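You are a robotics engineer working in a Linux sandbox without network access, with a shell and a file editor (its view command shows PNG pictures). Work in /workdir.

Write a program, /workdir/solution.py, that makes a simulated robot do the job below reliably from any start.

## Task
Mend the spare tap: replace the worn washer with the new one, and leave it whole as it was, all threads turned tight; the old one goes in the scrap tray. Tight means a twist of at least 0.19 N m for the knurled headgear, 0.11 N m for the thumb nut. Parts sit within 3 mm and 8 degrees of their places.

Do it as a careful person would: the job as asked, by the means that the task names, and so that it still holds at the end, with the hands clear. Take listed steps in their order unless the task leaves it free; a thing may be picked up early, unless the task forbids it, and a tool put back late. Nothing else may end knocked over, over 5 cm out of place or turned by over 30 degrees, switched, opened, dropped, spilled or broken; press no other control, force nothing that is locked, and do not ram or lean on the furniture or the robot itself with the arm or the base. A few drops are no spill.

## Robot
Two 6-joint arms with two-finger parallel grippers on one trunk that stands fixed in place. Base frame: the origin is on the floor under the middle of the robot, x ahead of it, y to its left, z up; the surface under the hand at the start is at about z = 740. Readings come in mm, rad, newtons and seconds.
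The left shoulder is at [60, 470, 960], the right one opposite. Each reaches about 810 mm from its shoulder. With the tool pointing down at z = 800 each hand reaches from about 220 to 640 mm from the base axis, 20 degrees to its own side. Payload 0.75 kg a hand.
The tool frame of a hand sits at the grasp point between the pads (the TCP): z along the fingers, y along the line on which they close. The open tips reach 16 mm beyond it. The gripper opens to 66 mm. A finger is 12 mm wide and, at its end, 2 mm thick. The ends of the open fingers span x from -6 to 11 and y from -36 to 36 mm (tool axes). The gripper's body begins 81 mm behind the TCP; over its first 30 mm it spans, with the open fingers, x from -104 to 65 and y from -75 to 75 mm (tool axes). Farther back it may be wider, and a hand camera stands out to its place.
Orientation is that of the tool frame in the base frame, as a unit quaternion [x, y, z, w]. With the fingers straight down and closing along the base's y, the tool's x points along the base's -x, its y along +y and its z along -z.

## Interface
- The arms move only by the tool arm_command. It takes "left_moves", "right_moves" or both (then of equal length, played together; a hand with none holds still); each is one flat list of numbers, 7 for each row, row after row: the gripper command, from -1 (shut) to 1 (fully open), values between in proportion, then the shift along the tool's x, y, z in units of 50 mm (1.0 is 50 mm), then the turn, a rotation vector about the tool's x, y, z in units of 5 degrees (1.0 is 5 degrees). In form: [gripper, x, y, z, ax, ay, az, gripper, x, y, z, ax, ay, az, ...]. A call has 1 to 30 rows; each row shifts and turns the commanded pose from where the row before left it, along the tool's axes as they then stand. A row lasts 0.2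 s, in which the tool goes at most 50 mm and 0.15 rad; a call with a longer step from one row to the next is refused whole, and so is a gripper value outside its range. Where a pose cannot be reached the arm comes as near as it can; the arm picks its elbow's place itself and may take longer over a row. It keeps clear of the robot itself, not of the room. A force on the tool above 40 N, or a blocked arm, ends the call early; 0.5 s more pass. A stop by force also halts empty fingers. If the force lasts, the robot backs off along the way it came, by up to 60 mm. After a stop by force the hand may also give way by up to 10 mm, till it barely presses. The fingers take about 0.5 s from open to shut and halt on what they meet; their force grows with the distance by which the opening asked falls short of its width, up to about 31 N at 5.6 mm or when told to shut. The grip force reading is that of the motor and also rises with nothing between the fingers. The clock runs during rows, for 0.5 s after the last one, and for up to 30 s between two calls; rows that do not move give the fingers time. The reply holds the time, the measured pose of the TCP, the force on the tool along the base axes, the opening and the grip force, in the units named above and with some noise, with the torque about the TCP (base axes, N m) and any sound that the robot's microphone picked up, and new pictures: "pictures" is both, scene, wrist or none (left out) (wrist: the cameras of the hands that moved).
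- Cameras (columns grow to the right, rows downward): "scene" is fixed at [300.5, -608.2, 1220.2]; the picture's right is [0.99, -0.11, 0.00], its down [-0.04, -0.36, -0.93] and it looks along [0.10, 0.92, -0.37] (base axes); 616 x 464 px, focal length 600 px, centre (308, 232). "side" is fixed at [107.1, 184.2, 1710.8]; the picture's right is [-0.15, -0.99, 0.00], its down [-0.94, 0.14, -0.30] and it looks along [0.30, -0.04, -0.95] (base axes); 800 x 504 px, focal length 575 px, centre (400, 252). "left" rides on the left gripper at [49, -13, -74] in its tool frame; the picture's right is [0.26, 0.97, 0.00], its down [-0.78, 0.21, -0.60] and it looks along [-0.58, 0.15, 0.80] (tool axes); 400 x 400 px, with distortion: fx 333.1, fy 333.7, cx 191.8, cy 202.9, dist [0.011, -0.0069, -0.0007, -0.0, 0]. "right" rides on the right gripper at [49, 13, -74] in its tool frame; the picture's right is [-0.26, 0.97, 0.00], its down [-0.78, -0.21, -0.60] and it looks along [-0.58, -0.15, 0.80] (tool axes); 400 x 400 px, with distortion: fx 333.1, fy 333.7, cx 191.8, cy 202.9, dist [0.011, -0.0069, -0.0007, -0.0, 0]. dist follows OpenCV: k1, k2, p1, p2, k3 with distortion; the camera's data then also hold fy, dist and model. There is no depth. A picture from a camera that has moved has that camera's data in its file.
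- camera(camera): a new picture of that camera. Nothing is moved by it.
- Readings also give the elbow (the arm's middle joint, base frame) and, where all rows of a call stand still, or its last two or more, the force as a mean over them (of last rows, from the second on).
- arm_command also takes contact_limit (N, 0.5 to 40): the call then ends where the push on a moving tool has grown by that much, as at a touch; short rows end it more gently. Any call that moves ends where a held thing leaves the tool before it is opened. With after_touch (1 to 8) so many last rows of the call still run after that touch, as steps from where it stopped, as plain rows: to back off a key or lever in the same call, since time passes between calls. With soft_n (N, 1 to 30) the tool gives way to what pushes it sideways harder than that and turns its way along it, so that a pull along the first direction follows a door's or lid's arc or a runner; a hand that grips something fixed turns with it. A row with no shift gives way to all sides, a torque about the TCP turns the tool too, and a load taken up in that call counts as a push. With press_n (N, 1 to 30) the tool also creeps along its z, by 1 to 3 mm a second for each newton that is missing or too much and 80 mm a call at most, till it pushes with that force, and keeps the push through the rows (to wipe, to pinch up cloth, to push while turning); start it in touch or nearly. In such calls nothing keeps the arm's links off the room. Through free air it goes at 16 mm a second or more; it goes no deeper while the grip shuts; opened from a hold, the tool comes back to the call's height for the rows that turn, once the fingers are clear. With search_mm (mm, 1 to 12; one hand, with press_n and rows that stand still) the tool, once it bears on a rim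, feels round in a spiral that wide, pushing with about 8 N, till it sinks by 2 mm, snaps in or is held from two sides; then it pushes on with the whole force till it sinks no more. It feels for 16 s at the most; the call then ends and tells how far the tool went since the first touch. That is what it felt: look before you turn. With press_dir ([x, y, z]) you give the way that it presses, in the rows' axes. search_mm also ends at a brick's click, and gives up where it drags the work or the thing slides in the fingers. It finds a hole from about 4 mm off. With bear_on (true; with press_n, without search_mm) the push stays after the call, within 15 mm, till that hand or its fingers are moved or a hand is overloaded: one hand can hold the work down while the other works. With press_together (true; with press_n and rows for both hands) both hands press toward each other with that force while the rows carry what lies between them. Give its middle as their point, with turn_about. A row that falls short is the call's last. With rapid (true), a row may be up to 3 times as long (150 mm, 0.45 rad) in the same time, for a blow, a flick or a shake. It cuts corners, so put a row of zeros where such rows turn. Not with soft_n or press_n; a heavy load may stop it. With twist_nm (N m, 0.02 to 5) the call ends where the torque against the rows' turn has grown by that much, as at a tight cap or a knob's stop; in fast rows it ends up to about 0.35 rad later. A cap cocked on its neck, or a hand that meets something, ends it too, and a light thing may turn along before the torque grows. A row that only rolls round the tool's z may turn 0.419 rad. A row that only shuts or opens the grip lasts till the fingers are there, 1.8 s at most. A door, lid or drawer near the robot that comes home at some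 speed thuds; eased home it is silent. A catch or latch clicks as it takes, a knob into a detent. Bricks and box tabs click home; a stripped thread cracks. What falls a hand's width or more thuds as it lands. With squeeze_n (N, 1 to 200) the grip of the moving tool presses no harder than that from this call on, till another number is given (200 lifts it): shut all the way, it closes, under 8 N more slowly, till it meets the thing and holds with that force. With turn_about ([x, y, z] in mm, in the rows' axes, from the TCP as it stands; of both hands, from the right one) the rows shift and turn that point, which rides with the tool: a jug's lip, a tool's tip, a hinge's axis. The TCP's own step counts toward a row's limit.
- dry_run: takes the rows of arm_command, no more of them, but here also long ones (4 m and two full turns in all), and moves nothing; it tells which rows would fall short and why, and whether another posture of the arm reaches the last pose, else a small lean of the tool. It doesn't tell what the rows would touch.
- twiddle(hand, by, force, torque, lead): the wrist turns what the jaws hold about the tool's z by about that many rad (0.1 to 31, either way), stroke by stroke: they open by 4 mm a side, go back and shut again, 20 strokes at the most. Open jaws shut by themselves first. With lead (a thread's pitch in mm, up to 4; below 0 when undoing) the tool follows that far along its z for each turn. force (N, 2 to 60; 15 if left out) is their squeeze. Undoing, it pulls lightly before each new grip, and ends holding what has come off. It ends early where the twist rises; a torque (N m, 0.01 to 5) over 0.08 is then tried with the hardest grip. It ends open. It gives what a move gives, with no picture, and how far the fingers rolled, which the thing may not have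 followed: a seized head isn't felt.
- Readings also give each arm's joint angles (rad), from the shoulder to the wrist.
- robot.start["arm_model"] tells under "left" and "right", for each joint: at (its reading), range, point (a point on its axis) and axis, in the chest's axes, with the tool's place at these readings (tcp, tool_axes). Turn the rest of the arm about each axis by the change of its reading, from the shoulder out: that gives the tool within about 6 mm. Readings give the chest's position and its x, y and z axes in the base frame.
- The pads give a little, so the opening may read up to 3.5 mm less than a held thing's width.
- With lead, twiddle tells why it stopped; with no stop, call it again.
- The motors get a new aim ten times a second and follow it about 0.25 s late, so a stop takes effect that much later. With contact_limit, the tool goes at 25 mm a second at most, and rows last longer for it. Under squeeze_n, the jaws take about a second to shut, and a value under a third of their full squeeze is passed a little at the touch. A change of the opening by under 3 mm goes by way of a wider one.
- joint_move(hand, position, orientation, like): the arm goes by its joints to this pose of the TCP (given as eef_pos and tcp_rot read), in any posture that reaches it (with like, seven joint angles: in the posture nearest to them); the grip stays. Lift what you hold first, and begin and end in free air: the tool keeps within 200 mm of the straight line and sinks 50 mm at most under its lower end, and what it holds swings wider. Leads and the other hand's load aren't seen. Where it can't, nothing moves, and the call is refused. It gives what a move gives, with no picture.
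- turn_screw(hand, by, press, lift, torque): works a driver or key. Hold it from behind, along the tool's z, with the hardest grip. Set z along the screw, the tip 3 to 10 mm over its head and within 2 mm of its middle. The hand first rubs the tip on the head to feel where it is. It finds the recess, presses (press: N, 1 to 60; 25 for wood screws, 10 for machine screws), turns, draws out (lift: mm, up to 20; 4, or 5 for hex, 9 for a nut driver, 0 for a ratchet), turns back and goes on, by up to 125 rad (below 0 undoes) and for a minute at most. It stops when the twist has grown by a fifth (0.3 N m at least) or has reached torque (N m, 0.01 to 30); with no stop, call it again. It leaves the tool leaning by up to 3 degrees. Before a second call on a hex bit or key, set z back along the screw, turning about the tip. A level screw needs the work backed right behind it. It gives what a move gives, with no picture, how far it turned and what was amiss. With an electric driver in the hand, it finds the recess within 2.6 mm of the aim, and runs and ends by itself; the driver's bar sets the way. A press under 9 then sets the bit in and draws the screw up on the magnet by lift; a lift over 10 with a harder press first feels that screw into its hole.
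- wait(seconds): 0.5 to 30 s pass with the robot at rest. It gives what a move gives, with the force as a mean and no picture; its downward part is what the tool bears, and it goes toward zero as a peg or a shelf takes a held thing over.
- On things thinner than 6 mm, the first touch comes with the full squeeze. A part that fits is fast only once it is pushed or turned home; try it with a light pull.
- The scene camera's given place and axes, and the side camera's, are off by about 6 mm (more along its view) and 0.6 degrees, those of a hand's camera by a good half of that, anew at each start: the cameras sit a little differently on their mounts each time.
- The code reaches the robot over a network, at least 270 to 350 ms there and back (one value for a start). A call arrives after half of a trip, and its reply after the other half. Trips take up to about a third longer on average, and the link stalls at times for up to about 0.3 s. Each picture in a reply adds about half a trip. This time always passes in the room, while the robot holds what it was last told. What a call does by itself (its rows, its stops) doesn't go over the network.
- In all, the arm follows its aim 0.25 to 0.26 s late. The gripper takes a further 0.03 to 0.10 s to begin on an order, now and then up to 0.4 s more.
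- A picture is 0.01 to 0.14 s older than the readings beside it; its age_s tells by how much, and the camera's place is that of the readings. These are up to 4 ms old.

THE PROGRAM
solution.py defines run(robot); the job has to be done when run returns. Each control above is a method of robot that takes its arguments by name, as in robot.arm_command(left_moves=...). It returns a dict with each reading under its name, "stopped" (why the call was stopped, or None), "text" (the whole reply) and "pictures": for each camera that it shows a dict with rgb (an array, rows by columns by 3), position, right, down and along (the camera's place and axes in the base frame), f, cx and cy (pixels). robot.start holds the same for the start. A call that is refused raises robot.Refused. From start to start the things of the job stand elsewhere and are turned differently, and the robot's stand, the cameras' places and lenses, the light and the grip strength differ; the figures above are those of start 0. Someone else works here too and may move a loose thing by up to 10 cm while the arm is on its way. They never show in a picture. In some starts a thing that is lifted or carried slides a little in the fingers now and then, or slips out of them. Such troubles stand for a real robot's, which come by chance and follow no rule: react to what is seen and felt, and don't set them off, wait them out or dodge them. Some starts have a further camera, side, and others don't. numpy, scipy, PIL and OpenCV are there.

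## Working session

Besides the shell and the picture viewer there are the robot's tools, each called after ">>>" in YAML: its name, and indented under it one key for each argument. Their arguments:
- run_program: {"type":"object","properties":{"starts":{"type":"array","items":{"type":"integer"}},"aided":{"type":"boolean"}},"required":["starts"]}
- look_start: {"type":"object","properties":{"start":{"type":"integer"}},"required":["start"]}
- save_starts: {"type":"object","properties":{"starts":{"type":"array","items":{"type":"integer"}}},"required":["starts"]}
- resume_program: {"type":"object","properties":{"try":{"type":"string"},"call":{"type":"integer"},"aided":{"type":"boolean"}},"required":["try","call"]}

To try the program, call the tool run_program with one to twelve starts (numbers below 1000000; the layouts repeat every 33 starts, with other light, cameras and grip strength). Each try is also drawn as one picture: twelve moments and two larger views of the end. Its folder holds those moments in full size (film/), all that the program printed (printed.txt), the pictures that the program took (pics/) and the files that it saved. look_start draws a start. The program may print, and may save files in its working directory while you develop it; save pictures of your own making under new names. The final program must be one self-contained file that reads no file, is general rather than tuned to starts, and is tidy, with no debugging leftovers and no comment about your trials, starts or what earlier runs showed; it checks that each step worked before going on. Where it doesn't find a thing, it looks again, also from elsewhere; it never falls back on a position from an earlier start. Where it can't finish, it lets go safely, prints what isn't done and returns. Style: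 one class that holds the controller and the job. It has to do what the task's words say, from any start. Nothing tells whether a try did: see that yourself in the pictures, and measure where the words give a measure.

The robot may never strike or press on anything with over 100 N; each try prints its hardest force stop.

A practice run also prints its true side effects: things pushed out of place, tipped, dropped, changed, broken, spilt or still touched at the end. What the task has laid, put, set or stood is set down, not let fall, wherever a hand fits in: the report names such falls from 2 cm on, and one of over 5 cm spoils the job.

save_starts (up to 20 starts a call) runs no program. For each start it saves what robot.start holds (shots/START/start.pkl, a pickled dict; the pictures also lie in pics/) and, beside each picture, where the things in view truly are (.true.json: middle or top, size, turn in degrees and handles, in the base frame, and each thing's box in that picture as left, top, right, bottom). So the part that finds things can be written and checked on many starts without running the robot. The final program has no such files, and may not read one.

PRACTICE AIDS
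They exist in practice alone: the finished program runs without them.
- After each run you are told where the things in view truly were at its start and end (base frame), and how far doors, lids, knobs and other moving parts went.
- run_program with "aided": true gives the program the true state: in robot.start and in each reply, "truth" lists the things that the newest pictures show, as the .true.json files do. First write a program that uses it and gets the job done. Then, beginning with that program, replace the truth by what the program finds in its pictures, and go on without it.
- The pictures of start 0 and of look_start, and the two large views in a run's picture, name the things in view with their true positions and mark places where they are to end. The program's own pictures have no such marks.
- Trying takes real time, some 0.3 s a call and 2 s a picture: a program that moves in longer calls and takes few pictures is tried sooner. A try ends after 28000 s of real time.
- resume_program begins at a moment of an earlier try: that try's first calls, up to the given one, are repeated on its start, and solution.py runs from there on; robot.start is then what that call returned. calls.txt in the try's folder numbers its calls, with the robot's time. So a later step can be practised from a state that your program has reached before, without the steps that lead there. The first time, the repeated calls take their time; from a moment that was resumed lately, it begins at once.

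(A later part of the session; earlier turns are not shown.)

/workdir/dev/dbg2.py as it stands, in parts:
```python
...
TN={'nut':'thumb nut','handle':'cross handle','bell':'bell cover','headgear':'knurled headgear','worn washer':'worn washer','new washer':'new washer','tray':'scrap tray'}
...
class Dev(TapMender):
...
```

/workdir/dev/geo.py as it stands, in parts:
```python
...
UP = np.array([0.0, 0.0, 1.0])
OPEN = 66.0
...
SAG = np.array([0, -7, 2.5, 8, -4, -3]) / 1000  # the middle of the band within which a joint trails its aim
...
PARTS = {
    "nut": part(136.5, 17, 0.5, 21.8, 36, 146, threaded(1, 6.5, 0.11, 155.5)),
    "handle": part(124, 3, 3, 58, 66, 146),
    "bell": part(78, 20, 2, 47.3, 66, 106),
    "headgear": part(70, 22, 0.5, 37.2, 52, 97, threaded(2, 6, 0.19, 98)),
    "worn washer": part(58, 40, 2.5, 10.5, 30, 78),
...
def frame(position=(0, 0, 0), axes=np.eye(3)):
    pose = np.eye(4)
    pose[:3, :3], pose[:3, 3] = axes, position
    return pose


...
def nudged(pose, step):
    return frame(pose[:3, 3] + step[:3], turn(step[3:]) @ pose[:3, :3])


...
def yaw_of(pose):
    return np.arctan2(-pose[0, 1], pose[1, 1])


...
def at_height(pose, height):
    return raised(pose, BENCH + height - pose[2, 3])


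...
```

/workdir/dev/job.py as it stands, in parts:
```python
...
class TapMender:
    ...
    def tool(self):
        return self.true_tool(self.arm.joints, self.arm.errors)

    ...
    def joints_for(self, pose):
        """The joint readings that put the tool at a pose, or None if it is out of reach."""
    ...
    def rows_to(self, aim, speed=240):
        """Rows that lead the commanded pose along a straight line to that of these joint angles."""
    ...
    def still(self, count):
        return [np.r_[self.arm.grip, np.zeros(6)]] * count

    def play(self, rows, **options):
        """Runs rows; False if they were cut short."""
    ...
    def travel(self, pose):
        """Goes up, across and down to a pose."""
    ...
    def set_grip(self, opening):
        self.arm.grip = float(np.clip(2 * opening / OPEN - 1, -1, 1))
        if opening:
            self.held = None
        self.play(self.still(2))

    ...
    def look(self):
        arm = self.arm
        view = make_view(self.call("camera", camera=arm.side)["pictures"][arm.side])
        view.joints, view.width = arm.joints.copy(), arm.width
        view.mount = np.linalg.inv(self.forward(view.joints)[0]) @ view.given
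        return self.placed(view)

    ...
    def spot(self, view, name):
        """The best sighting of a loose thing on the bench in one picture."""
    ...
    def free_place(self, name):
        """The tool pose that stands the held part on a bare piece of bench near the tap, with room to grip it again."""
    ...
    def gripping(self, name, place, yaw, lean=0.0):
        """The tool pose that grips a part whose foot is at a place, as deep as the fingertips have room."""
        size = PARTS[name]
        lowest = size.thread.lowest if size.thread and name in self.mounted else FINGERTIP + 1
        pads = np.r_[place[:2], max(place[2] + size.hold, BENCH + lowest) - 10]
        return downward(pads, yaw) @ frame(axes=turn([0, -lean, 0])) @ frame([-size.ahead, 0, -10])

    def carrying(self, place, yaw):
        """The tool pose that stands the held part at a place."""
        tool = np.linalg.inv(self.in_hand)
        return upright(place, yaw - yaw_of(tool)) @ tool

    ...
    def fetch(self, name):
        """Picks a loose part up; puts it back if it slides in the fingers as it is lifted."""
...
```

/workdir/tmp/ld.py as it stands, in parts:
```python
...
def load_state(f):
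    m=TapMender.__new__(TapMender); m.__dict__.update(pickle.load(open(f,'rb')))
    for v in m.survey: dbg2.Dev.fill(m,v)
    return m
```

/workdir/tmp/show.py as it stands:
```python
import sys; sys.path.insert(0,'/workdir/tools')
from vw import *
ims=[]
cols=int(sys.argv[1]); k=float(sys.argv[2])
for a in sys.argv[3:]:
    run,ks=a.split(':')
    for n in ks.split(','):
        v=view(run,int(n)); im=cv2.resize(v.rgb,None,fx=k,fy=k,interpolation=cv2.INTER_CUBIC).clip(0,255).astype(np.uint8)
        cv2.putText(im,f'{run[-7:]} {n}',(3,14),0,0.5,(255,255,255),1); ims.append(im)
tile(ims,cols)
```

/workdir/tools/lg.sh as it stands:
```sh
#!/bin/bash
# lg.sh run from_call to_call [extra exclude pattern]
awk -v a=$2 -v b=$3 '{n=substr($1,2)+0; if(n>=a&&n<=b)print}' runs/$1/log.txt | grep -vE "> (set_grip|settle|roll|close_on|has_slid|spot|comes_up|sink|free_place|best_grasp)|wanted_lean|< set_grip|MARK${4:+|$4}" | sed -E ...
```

```bash
cd /workdir && tools/lg.sh 040_start38 205 226 | cut -c1-170; echo; tools/lg.sh 031_start13 104 118 | cut -c1-170;  echo; tools/lg.sh 031_start7 505 517 | cut -c1-170; echo; tools/lg.sh 039_start4 222 237 | cut -c1-170
```

```text
205 look 25 worn washer [0. 0.] z58.0 y-90.0 t0
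205 > recentre view25
205 < recentre tap [329.48 95.63]
205 < inspect {pose=<[0. 0. 58.] y-0 l[0. 0.]> score=1.00 rise=0} 
205 > reach_for worn washer 58 -0.95
207 move [0.5 -2.32 2.56] <[0.99 0.16 122.44] y-55> j-0.10 F[-2.7 2.8 -1.8] Mz 0.0 w 29.9
208 trim [-0.49 -1.49 1.09] <[1.92 -0.62 121.91] y-54> j-0.09 F[-0.7 0.3 -0.9] Mz 0.05 w 29.9
209 trim [-0.82 -0.41 0.98] <[2.24 -1.63 122.02] y-54> j-0.09 F[0.8 -1. -0.5] Mz 0.05 w 29.9
210 move [-1.2 -0.48 0.2] <[2.63 -1.55 97.8] y-54> j-0.09 F[-1.3 2.1 0.4] Mz -0.02 w 29.9
211 trim [-0.89 -0.9 0.2] <[2.32 -1.15 97.8] y-54> j-0.09 F[-1.5 0.9 -0.5] Mz -0.01 w 29.9
212 trim [0.24 0.58 0.36] <[1.24 -2.57 97.64] y-54> j-0.09 F[1. -1.1 0.3] Mz 0.03 w 29.9
213 < close_on in_hand [2.87 0.63 39.65] tilt [-0.09 -0.36] part <[-0. 0. 58.] y-0 l[-0. -0.]> w 10.6 
213 > draw_out
214 move [0.11 0.4 2.49] <[1.24 -2.89 105.17] y-54> j-0.10 F[1.7 -1.3 -1.1] Mz -0.03 w 10.6
215 move [0.62 0.34 4.13] <[0.92 -3. 113.5] y-54> j-0.09 F[2.1 -2.8 -1.9] Mz 0.03 w 10.6
216 move [1.31 -0.54 -0.26] <[0.17 -2.07 127.91] y-54> j-0.09 F[-1.1 1.3 -1.7] Mz 0.04 w 10.6
216 > scrap
216 > stand_on tray 4
216 > look_past <[58.46 159.93 43.65] y-33 l[-0.12 -0.35]> wide=True
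217 move [0.95 -0.31 3.06] <[-0.53 -1.97 143.56] y-54> j-0.10 F[-0.6 0.9 -2.2] Mz 0.03 w 10.6
218 !! arm_command {'stopped': 'stopped in row 9 (left hand): the held thing left the tool; the commanded pose is now the measured one', 'heard': 'thu
218 X look_past the worn washer slipped in the fingers
218 X stand_on the worn washer slipped in the fingers
218 X scrap the worn washer slipped in the fingers
218 X take_off the worn washer slipped in the fingers
219 look 26 
219 > recover worn washer
219 > back_off
221 move [-0.3 0.3 0.2] <[18.38 98.33 191.19] y-47> j-0.16 F[-5.54 5.63 -1.1] Mz 0.01 w 50.0
221 > inspect worn washer
222 move [-1.84 1.09 3.85] <[0.33 10.73 121.15] y-83> j-0.60 F[-2.8 4.5 -1.6] Mz 0.01 w 50.0
223 look 27 
223 > recentre view27
223 < recentre tap [329.7 95.66]
223 < inspect {pose=<[0. 0. 58.] y-0 l[0. 0.]> score=0.00 rise=0} 
223 > take_off worn washer
223 > fetch worn washer
223 > approach worn washer
224 > search worn washer
225 move [-0.62 4. 3.61] <[-32.85 41.77 307.27] y-68> j-0.35 F[-3.1 4.9 -2.3] Mz 0.01 w 66.1
226 look 28 worn washer [-34.9 124.6] z-7.0 y140.0 t103
226 < spot {pose=<[-38.3 126.19 0.] y-0 l[0. 0.]> score=0.00} 

104 move [-0.88 1.5 1.21] <[2.99 -3.61 140.79] y-46> j-0.00 F[6. -6. -0.4] Mz 0.02 w 49.9
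105 trim [-0.13 -0.27 1.1] <[2.28 -1.92 140.9] y-46> j-0.01 F[0.3 -0.1 -0.3] Mz 0.03 w 49.9
106 < close_on in_hand [3.3 -0.59 17.1] tilt [0.25 0.01] part <[-0. 0. 124.] y-1 l[0. -0.]> w 29.3 
106 > draw_out
107 move [0.12 -0.07 3.42] <[2.73 -2.05 148.3] y-46> j-0.00 F[-1.9 2.1 -2.8] Mz -0.01 w 29.3
108 move [-1.19 0.79 -0.89] <[3.88 -2.76 163.32] y-46> j-0.01 F[-0.1 -0.3 -0.2] Mz -0.02 w 29.0
109 move [0.19 -0.07 1.69] <[2.64 -2. 171.38] y-46> j-0.01 F[0.7 -0.5 -1.4] Mz -0.05 w 29.0
109 > set_aside
109 < free_place <[-57.05 155.3 17.08] y-36 l[-0.2 0.16]> 
110 move [-0.58 0.69 -2.18] <[-107.92 117.76 177.39] y-36> j0.16 F[2.5 -2.5 -0.1] Mz 0.04 w 28.7
111 look 20 handle [-109.2 120.6] z159.0 y-80.0 t2
111 > stand <[-57.05 155.3 17.08] y-36 l[-0.2 0.16]>
112 move [2.47 -0.66 -0.23] <[-59.49 156.03 175.33] y-36> j-0.00 F[-1.3 0.6 -1.7] Mz 0.01 w 28.7
113 !! arm_command {'stopped': 'stopped in row 9 (left hand): the held thing left the tool; the commanded pose is now the measured one', 'heard': 'thu
113 X stand the handle slipped from the fingers
113 X set_aside the handle slipped from the fingers
113 X take_off the handle slipped from the fingers
114 look 21 handle [-54.8 135.3] z0.0 y-62.0 t0
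114 > back_off
115 move [0.73 0.5 -2.21] <[-58.79 156.33 176.21] y-36> j-0.01 F[-0.4 -1.3 -0.8] Mz -0.01 w 0.0
115 > take_off handle
115 > fetch handle
116 > search handle
117 move [1.24 0.41 -2.63] <[-84.73 85.95 313.67] y-60> j-0.26 F[-7.8 7.5 -3.9] Mz 0.06 w 66.1
118 look 22 handle [-54.8 135.3] z0.0 y-62.0 t0
118 < spot {pose=<[-56.41 133.73 -0.] y29 l[0. -0.]> score=0.86} 
118 < best_grasp <[-53.52 132.92 18.] y-16 l[0. 0.]> 

505 < roll True <[0.2 -1.18 158.6] y97> j2.60 F[0.7 -2. -0.3] Mz -0.12 w 36.0
506 trim [0.98 0.08 -0.75] <[-0.97 0.24 158.78] y96> j2.60 F[-1.4 0.7 -0.4] Mz 0.08 w 36.0
507 < close_on in_hand [0.33 0.25 20.81] tilt [-0.91 0.17] part <[0. 0. 138.03] y96 l[-0. 0.]> w 21.8 
508 < roll True <[-0.08 -0.27 158.56] y157> j-2.63 F[-1.9 3. -0.7] Mz 0.11 w 21.8
508 > regrip nut 137.20 2.62
510 < roll True <[1.01 -1.08 159.52] y96> j2.60 F[3.4 -4.4 0.1] Mz -0.1 w 36.0
511 trim [0.41 0.66 -0.29] <[-0.38 -0.35 157.48] y96> j2.60 F[2.6 -2.9 -0.5] Mz 0.0 w 36.0
512 < close_on in_hand [0.45 -0.03 20.18] tilt [-1.17 0.39] part <[0. 0. 137.2] y96 l[-0. 0.]> w 21.8 
513 !! arm_command {'stopped': 'stopped in row 11 (left hand): the held thing left the tool; the commanded pose is now the measured one', 'stopped in 
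513 X roll the nut slipped from the fingers
513 X screw_home the nut slipped from the fingers
513 X put_on the nut slipped from the fingers
514 look 58 nut [0. 0.] z137.0 y153.0 t0
514 > back_off
515 move [0.28 0.37 3.34] <[9.26 11.73 177.66] y-123> j-1.25 F[2.5 -4.3 -0.1] Mz 0.01 w 0.0
515 > put_on nut
515 > take_off nut
515 > take_from_tap nut
515 > inspect nut
516 move [0.92 0.83 1.39] <[-2.62 11.03 179.61] y-82> j-0.52 F[4.2 -4.6 0.5] Mz -0.06 w 0.0
517 look 59 nut [0. 0.] z137.0 y153.0 t0
517 > recentre view59
517 < recentre tap [333.86 105.98]
517 < inspect {pose=<[0. 0. 136.5] y-0 l[0. 0.]> score=0.00 rise=0.00} 
517 X take_from_tap the nut is not seen on the tap
517 X take_off the nut is not seen on the tap

222 move [-1.91 -1.51 1.64] <[-42.85 -115.35 59.36] y-57> j0.04 F[3.4 -5. 0.] Mz -0.01 w 30.0
223 trim [-0.43 -1.36 0.29] <[-44.28 -115.45 60.71] y-57> j0.04 F[1.8 -3.4 0.2] Mz 0.02 w 30.0
224 move [-0.36 -2.27 1.45] <[-44.34 -114.56 38.55] y-57> j0.03 F[-1. 2. -0.7] Mz -0.01 w 30.0
225 look 29 new washer [-45.8 -115.5] z0.0 y17.0 t0
226 trim [-0.04 0.46 1.12] <[-44.3 -116.47 38.88] y-57> j0.03 F[2.1 -4.1 -1.5] Mz 0.05 w 30.0
227 < close_on in_hand [2.3 0.44 38.97] tilt [-0.09 -0.29] part <[-45.72 -113.97 -0.] y-0 l[-0. 0.]> w 10.6 
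228 look 30 new washer [-46.8 -114.5] z0.0 y17.0 t0
229 !! arm_command {'stopped': 'stopped in row 6 (left hand): the held thing left the tool; the commanded pose is now the measured one', 'stopped in r
229 X fetch the new washer slipped from the fingers
229 X put_on the new washer slipped from the fingers
230 look 31 new washer [-46.8 -113.5] z0.0 y21.0 t0
230 > recover new washer
230 > back_off
232 move [0.88 -0.61 3.14] <[-46.39 -114.46 109.86] y-57> j0.04 F[0.3 -1.1 -1.8] Mz 0.02 w 49.7
232 > inspect new washer
233 move [0.4 -1.69 0.17] <[-46.8 -112.79 124.83] y-57> j0.04 F[-4.3 7.2 -1.6] Mz -0.02 w 49.7
234 move [0.76 1.38 -1.88] <[-4.39 10.12 126.88] y-73> j-0.48 F[-1.3 1.2 -2.2] Mz 0.0 w 49.7
235 look 32 new washer [-46.8 -113.5] z0.0 y21.0 t0
235 > recentre view32
235 < recentre tap [386.79 155.98]
235 < inspect {pose=<[0. 0. 58.] y-0 l[0. 0.]> score=0.00 rise=0} 
235 > put_on new washer
235 > fetch new washer
236 > search new washer
237 move [1.03 0.3 -1.94] <[-36.09 33.25 312.71] y-58> j-0.22 F[-7. 7.1 -4.3] Mz 0.02 w 65.7
```

```bash
cd /workdir && grep MARK runs/044_start40/log.txt runs/040_start38/log.txt | cut -c1-120; cat solution.py; cat tmp/ed.py; cat tmp/ld.py; cp dev/job.py tmp/job_044.py; cp dev/see.py tmp/see_044.py; cp dev/geo.py tmp/geo_044.py
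cat > solution.py <<'E'
import sys; sys.path.insert(0,'/workdir/dev')
from dbg2 import *
def run(robot):
    s=Dev(robot,'/workdir/runs/044_start40/state_216.pkl')
    for name in ['handle','nut','bell','headgear','new washer']:
        for rep in range(3):
            try:
                s.fetch(name)
                p=s.free_place(name); place=(p@s.in_hand)[:3,3]
                s.travel(s.carrying(place+UP*(110+15*rep),yaw_of(p)))
                s.held=None; s.arm.grip=(PARTS[name].width+3)/33-1
                s.play(s.still(1)+s.rows_to(s.joints_for(nudged(s.tool(),np.r_[25,15,0,0,0,0.]))+SAG,150)+s.still(8))
                s.set_grip(OPEN)
                s.travel(at_height(s.tool()@frame([30,0,0]),260)); s.topic=name; v=s.look()
                t=[t for t in s.tr if t['name']==TN[name]]
                print(name,rep,'view',v.k,'from',place.round(),[(q['centre'],q['tilt'],q['yaw'],q['foot_top_z']) for q in t])
                if not t or t[0]['tilt']>10: break
                s.places[name]=s.spot(v,name).pose
            except Setback as e:
                print(name,e); break
E
```

```text
runs/044_start40/log.txt:[33 78s]    MARK take_off ('nut',) 33
runs/044_start40/log.txt:[92 221s]    MARK take_off ('handle',) 92
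runs/044_start40/log.txt:[116 274s]    MARK take_off ('bell',) 116
runs/044_start40/log.txt:[142 330s]    MARK take_off ('headgear',) 142
runs/044_start40/log.txt:[187 435s]    MARK take_off ('worn washer',) 187
runs/044_start40/log.txt:[216 494s]    MARK put_on ('new washer',) 216
runs/044_start40/log.txt:[254 566s]    MARK put_on ('headgear',) 254
runs/044_start40/log.txt:[322 728s]    MARK put_on ('bell',) 322
runs/044_start40/log.txt:[363 803s]    MARK put_on ('handle',) 363
runs/044_start40/log.txt:[415 898s]    MARK put_on ('nut',) 415
runs/044_start40/log.txt:[500 1087s]    MARK withdraw () 500
runs/040_start38/log.txt:[33 80s]    MARK take_off ('nut',) 33
runs/040_start38/log.txt:[100 243s]    MARK take_off ('handle',) 100
runs/040_start38/log.txt:[125 301s]    MARK take_off ('bell',) 125
runs/040_start38/log.txt:[151 361s]    MARK take_off ('headgear',) 151
runs/040_start38/log.txt:[202 480s]    MARK take_off ('worn washer',) 202
runs/040_start38/log.txt:[223 521s]    MARK take_off ('worn washer',) 223
runs/040_start38/log.txt:[258 589s]    MARK take_off ('worn washer',) 258
runs/040_start38/log.txt:[293 658s]    MARK take_off ('worn washer',) 293
runs/040_start38/log.txt:[328 726s]    MARK take_off ('worn washer',) 328
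runs/040_start38/log.txt:[363 794s]    MARK take_off ('worn washer',) 363
runs/040_start38/log.txt:[398 862s]    MARK take_off ('worn washer',) 398
runs/040_start38/log.txt:[433 930s]    MARK take_off ('worn washer',) 433
runs/040_start38/log.txt:[465 989s]    MARK withdraw () 465
import sys; sys.path.insert(0,'/workdir/dev')
from dbg2 import run
def sub(s,a,b,n=1):
    assert s.count(a)>=1,a
    assert n!=1 or s.count(a)==1,a
    return s.replace(a,b)
def cut(s,a,b,new):
    assert s.count(a)==1,a
    i=s.index(a); j=s.index(b,i); return s[:i]+new+s[j:]
import sys,pickle; sys.path[:0]=['/workdir/dev','/workdir/tools']
from vw import *
from job import *
import dbg2
def load_state(f):
    m=TapMender.__new__(TapMender); m.__dict__.update(pickle.load(open(f,'rb')))
    for v in m.survey: dbg2.Dev.fill(m,v)
    return m
```

>>> resume_program:
  try: "044_start40"
  call: 216
  aided: true

```text
start 40: the program ran to its end; ended at 853 s after 180 calls; force stops 0; side effects: none; picture: runs/045_start40/film.png
truly, at the start (base frame, mm): new washer middle [242.0, -41.0, 759.0], turned -148.0 degrees; bell cover middle [336.0, 100.0, 838.0], turned -90.0 degrees; cross handle middle [336.0, 100.0, 870.0], turned -90.0 degrees; thumb nut middle [336.0, 100.0, 885.0], turned -90.0 degrees; scrap top [391.0, 265.0, 744.0], turned -88.0 degrees; scrap tray middle [391.0, 265.0, 753.0], turned -88.0 degrees; red tin middle [291.0, -235.0, 763.0], turned 0.0 degrees; yellow tin middle [471.0, -235.0, 763.0], turned 0.0 degrees; tap leaflet middle [622.0, 75.0, 873.0], turned -82.0 degrees; rice rack middle [331.0, -375.0, 755.0], turned -90.0 degrees
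truly, at the end (base frame, mm): new washer middle [321.0, 200.0, 750.0], turned -29.0 degrees; bell cover middle [314.0, 248.0, 760.0], turned -73.0 degrees; cross handle middle [299.0, 304.0, 746.0], turned -35.0 degrees; knurled headgear middle [255.0, 141.0, 754.0], turned 128.0 degrees; thumb nut middle [252.0, 252.0, 748.0], turned -93.0 degrees; worn washer middle [392.0, 263.0, 763.0], turned -68.0 degrees; scrap top [391.0, 265.0, 744.0], turned -88.0 degrees; scrap tray middle [391.0, 265.0, 753.0], turned -88.0 degrees; long spoon middle [234.0, -451.0, 757.0], turned -90.0 degrees; spoon rest middle [234.0, -448.0, 748.0], turned -90.0 degrees; rice rack middle [331.0, -375.0, 755.0], turned -90.0 degrees; red tin middle [291.0, -235.0, 763.0], turned 0.0 degrees; divider middle [341.0, -541.0, 755.0], turned -30.0 degrees; tiffin frame middle [446.0, -450.0, 820.0], turned -90.0 degrees; tap leaflet middle [622.0, 75.0, 873.0], turned -82.0 degrees; yellow tin middle [471.0, -235.0, 763.0], turned 0.0 degrees
handle 0 view 32 from [295. 310. 740.] [([299.0, 304.0, 746.0], 0, -35.0, [740.0, 752.0])]
handle 1 view 37 from [295. 310. 740.] [([298.0, 305.0, 746.0], 0, -35.0, [740.0, 752.0])]
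handle 2 view 42 from [295. 310. 740.] [([299.0, 304.0, 746.0], 0, -35.0, [740.0, 752.0])]
nut 0 view 47 from [300. 240. 740.] [([301.0, 238.0, 748.0], 0, -122.0, [740.0, 756.0])]
nut 1 view 52 from [300. 240. 740.] [([303.0, 236.0, 748.0], 0, -122.0, [740.0, 756.0])]
nut 2 view 57 from [300. 240. 740.] [([252.0, 252.0, 748.0], 180, -93.0, [740.0, 756.0])]
bell 0 view 62 from [300. 240. 740.] [([303.0, 234.0, 760.0], 0, -78.0, [740.0, 780.0])]
bell the arm was stopped on its way
headgear 0 view 67 from [295. 230. 740.] [([255.0, 141.0, 754.0], 108, 128.0, [717.0, 791.0])]
new washer 0 view 72 from [280. 210. 740.] [([321.0, 200.0, 750.0], 103, -29.0, [729.0, 770.0])]
```

```bash
cd /workdir && grep -nE "!!|X " runs/045_start40/log.txt | cut -c1-260; python3 tmp/show.py 3 1.0 045_start40:57,67,72
```

```text
37:[233 528s]  !! arm_command {'heard': 'thud'}
79:[252 563s]  !! arm_command {'heard': 'thud'}
121:[271 597s]  !! arm_command {'heard': 'thud'}
165:[292 641s]  !! arm_command {'heard': 'thud'}
207:[311 678s]  !! arm_command {'heard': 'thud'}
248:[329 712s]  !! arm_command {'heard': 'thud'}
290:[350 755s]  !! arm_command {'heard': 'thud'}
304:[356 770s]      !! arm_command {'left hand out of reach, approached as far as the arm can': "row 2 (row 2: the arm would meet the robot's body; short by 15.0 mm and 0.0 rad)"}
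305:[356 770s]    X approach the arm was stopped on its way
306:[356 770s]  X fetch the arm was stopped on its way
382:[393 848s]  !! arm_command {'heard': 'thud'}
```

View /workdir/tmp/a.png

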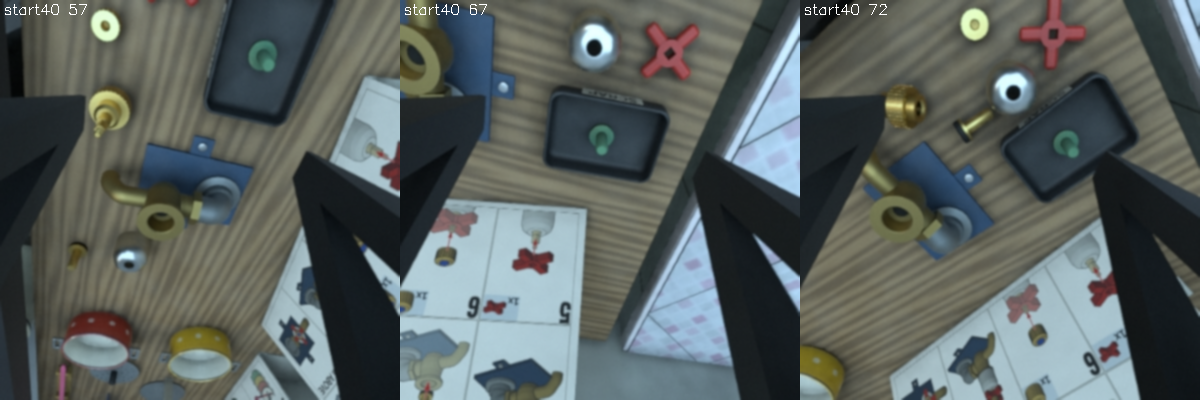

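```bash
cd /workdir && sed -n 288,312p runs/045_start40/log.txt | cut -c1-230; grep -l "would meet" runs/0[34]*/log.txt
```

```text
[348 746s]  · move [ 0.24 -1.52  3.72] [-0.58 -0.28 -0.18] <[ -19.95 -113.78  122.44] y-32 l[-0.9   0.83]> j5 0.51 F[ 0.3 -0.1 -1.5] Mz 0.09 w 47.3
[349 752s]  · move [ 0.61  0.74 -3.13] [ 0.7   0.19 -0.38] <[-33.46 134.57 132.29] y17 l[-0.11 -1.12]> j5 1.02 F[-1.6  1.3 -1.2] Mz 0.13 w 47.3
[350 755s]  !! arm_command {'heard': 'thud'}
[350 755s]  > set_grip 66.00
[351 757s]  < set_grip  <[ -9.03 147.27 136.23] y16 l[ 0.2  -2.12]> j5 0.93 F[-2.42  1.29 -0.07] Mz 0.06 w 66.1
[352 760s]  · move [ 0.99  1.19 -1.46] [0.9  0.24 0.11] <[-38.83 137.73 261.45] y16 l[ 0.43 -3.02]> j5 1.01 F[ 0.4 -1.1 -0.5] Mz 0.03 w 66.1
[353 760s]  · look 62 bell [-33.4 133.9] z0.0 y-78.0 t0
[353 760s]  > spot view62 bell
[353 760s]  < spot {pose=<[-333.62 -105.43 -740.  ] y-0 l[0. 0.]> score=0.00} 
[353 760s]  > fetch bell
[353 760s]    > approach bell
[353 760s]      > set_grip 66.00
[354 762s]      < set_grip  <[-39.62 138.24 261.88] y16 l[ 0.31 -2.92]> j5 1.01 F[-0.61  0.76 -0.86] Mz 0.02 w 66.1
[354 762s]      > best_grasp bell
[354 762s]      < best_grasp <[-333.88 -107.41   17.  ] y-97 l[0. 0.]> 
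[355 768s]      · move [-3.75 -2.85  1.74] [-0.25  0.85  0.09] <[-328.37  -89.73  111.26] y-97 l[0.85 0.25]> j5 -0.01 F[1.1 5.9 0.6] Mz -0.03 w 66.1
[356 770s]      !! arm_command {'left hand out of reach, approached as far as the arm can': "row 2 (row 2: the arm would meet the robot's body; short by 15.0 mm and 0.0 rad)"}
[356 770s]    X approach the arm was stopped on its way
[356 770s]  X fetch the arm was stopped on its way
[356 770s]  > fetch headgear
[356 770s]    > approach headgear
[356 770s]      > set_grip 66.00
[357 771s]      < set_grip  <[-328.8   -89.73  110.03] y-97 l[0.83 0.08]> j5 -0.01 F[-0.16 -6.68  6.94] Mz -0.05 w 66.1
[357 771s]      > best_grasp headgear
[357 771s]      < best_grasp <[-73.03  79.74  22.  ] y-175 l[0. 0.]> 
runs/045_start40/log.txt
```

```bash
cd /workdir && cat > tmp/reach.py <<'E'
import sys; sys.path.insert(0,'/workdir/tmp')
from ld import *
m=load_state('runs/044_start40/state_216.pkl')
print(m.arm.limits.round(2), m.arm.points[1])
for lean in (44,30):
  print('lean',lean,'; columns: azimuth of the fingers relative to outward 0..180 step 15')
  for d in (250,300,350,400,450,500,550,600):
    b=-0.8; p=m.arm.points[1]+[d*np.cos(b),d*np.sin(b),0]; p[2]=BENCH
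    row=''
    for az in range(0,181,15):
        ok=0
        for k,(yaw,l) in enumerate(((az,lean),(az+180,-lean))):
            g=m.gripping('new washer',p-UP*20,b+np.radians(yaw),np.radians(l))
            if all(m.joints_for(q) is not None for q in (g,at_height(g,130),g@frame([15,0,-65]))): ok+=1+k
        row+=' '+'.ABX'[ok]
    print(d,row)
E
python3 tmp/reach.py
```

```text
[[-3.05  3.05]
 [-1.82  1.22]
 [ 0.03  3.11]
 [-3.05  3.05]
 [-1.83  2.2 ]
 [-3.05  3.05]] [ 60.09 470.09 960.  ]
lean 44 ; columns: azimuth of the fingers relative to outward 0..180 step 15
250  . B B B X X X X X X X B B
300  A B B X X X X X X X X X B
350  A B X X X X X X X X X X B
400  A X X X X X X X X X X B B
450  A X X X X X X X X B . . .
500  A X X X X X X X . . . . .
550  A X X X X X X . . . . . .
600  A X X X X A . . . . . . .
lean 30 ; columns: azimuth of the fingers relative to outward 0..180 step 15
250  A B X X X X X X X X X X B
300  A X X X X X X X X X X X B
350  A X X X X X X X X X X X B
400  A X X X X X X X X X X X B
450  . X X X X X X X X X X X B
500  A X X X X X X X X B . . .
550  A X X X X X X B . . . . .
600  A X X X X X . . . . . . .
```

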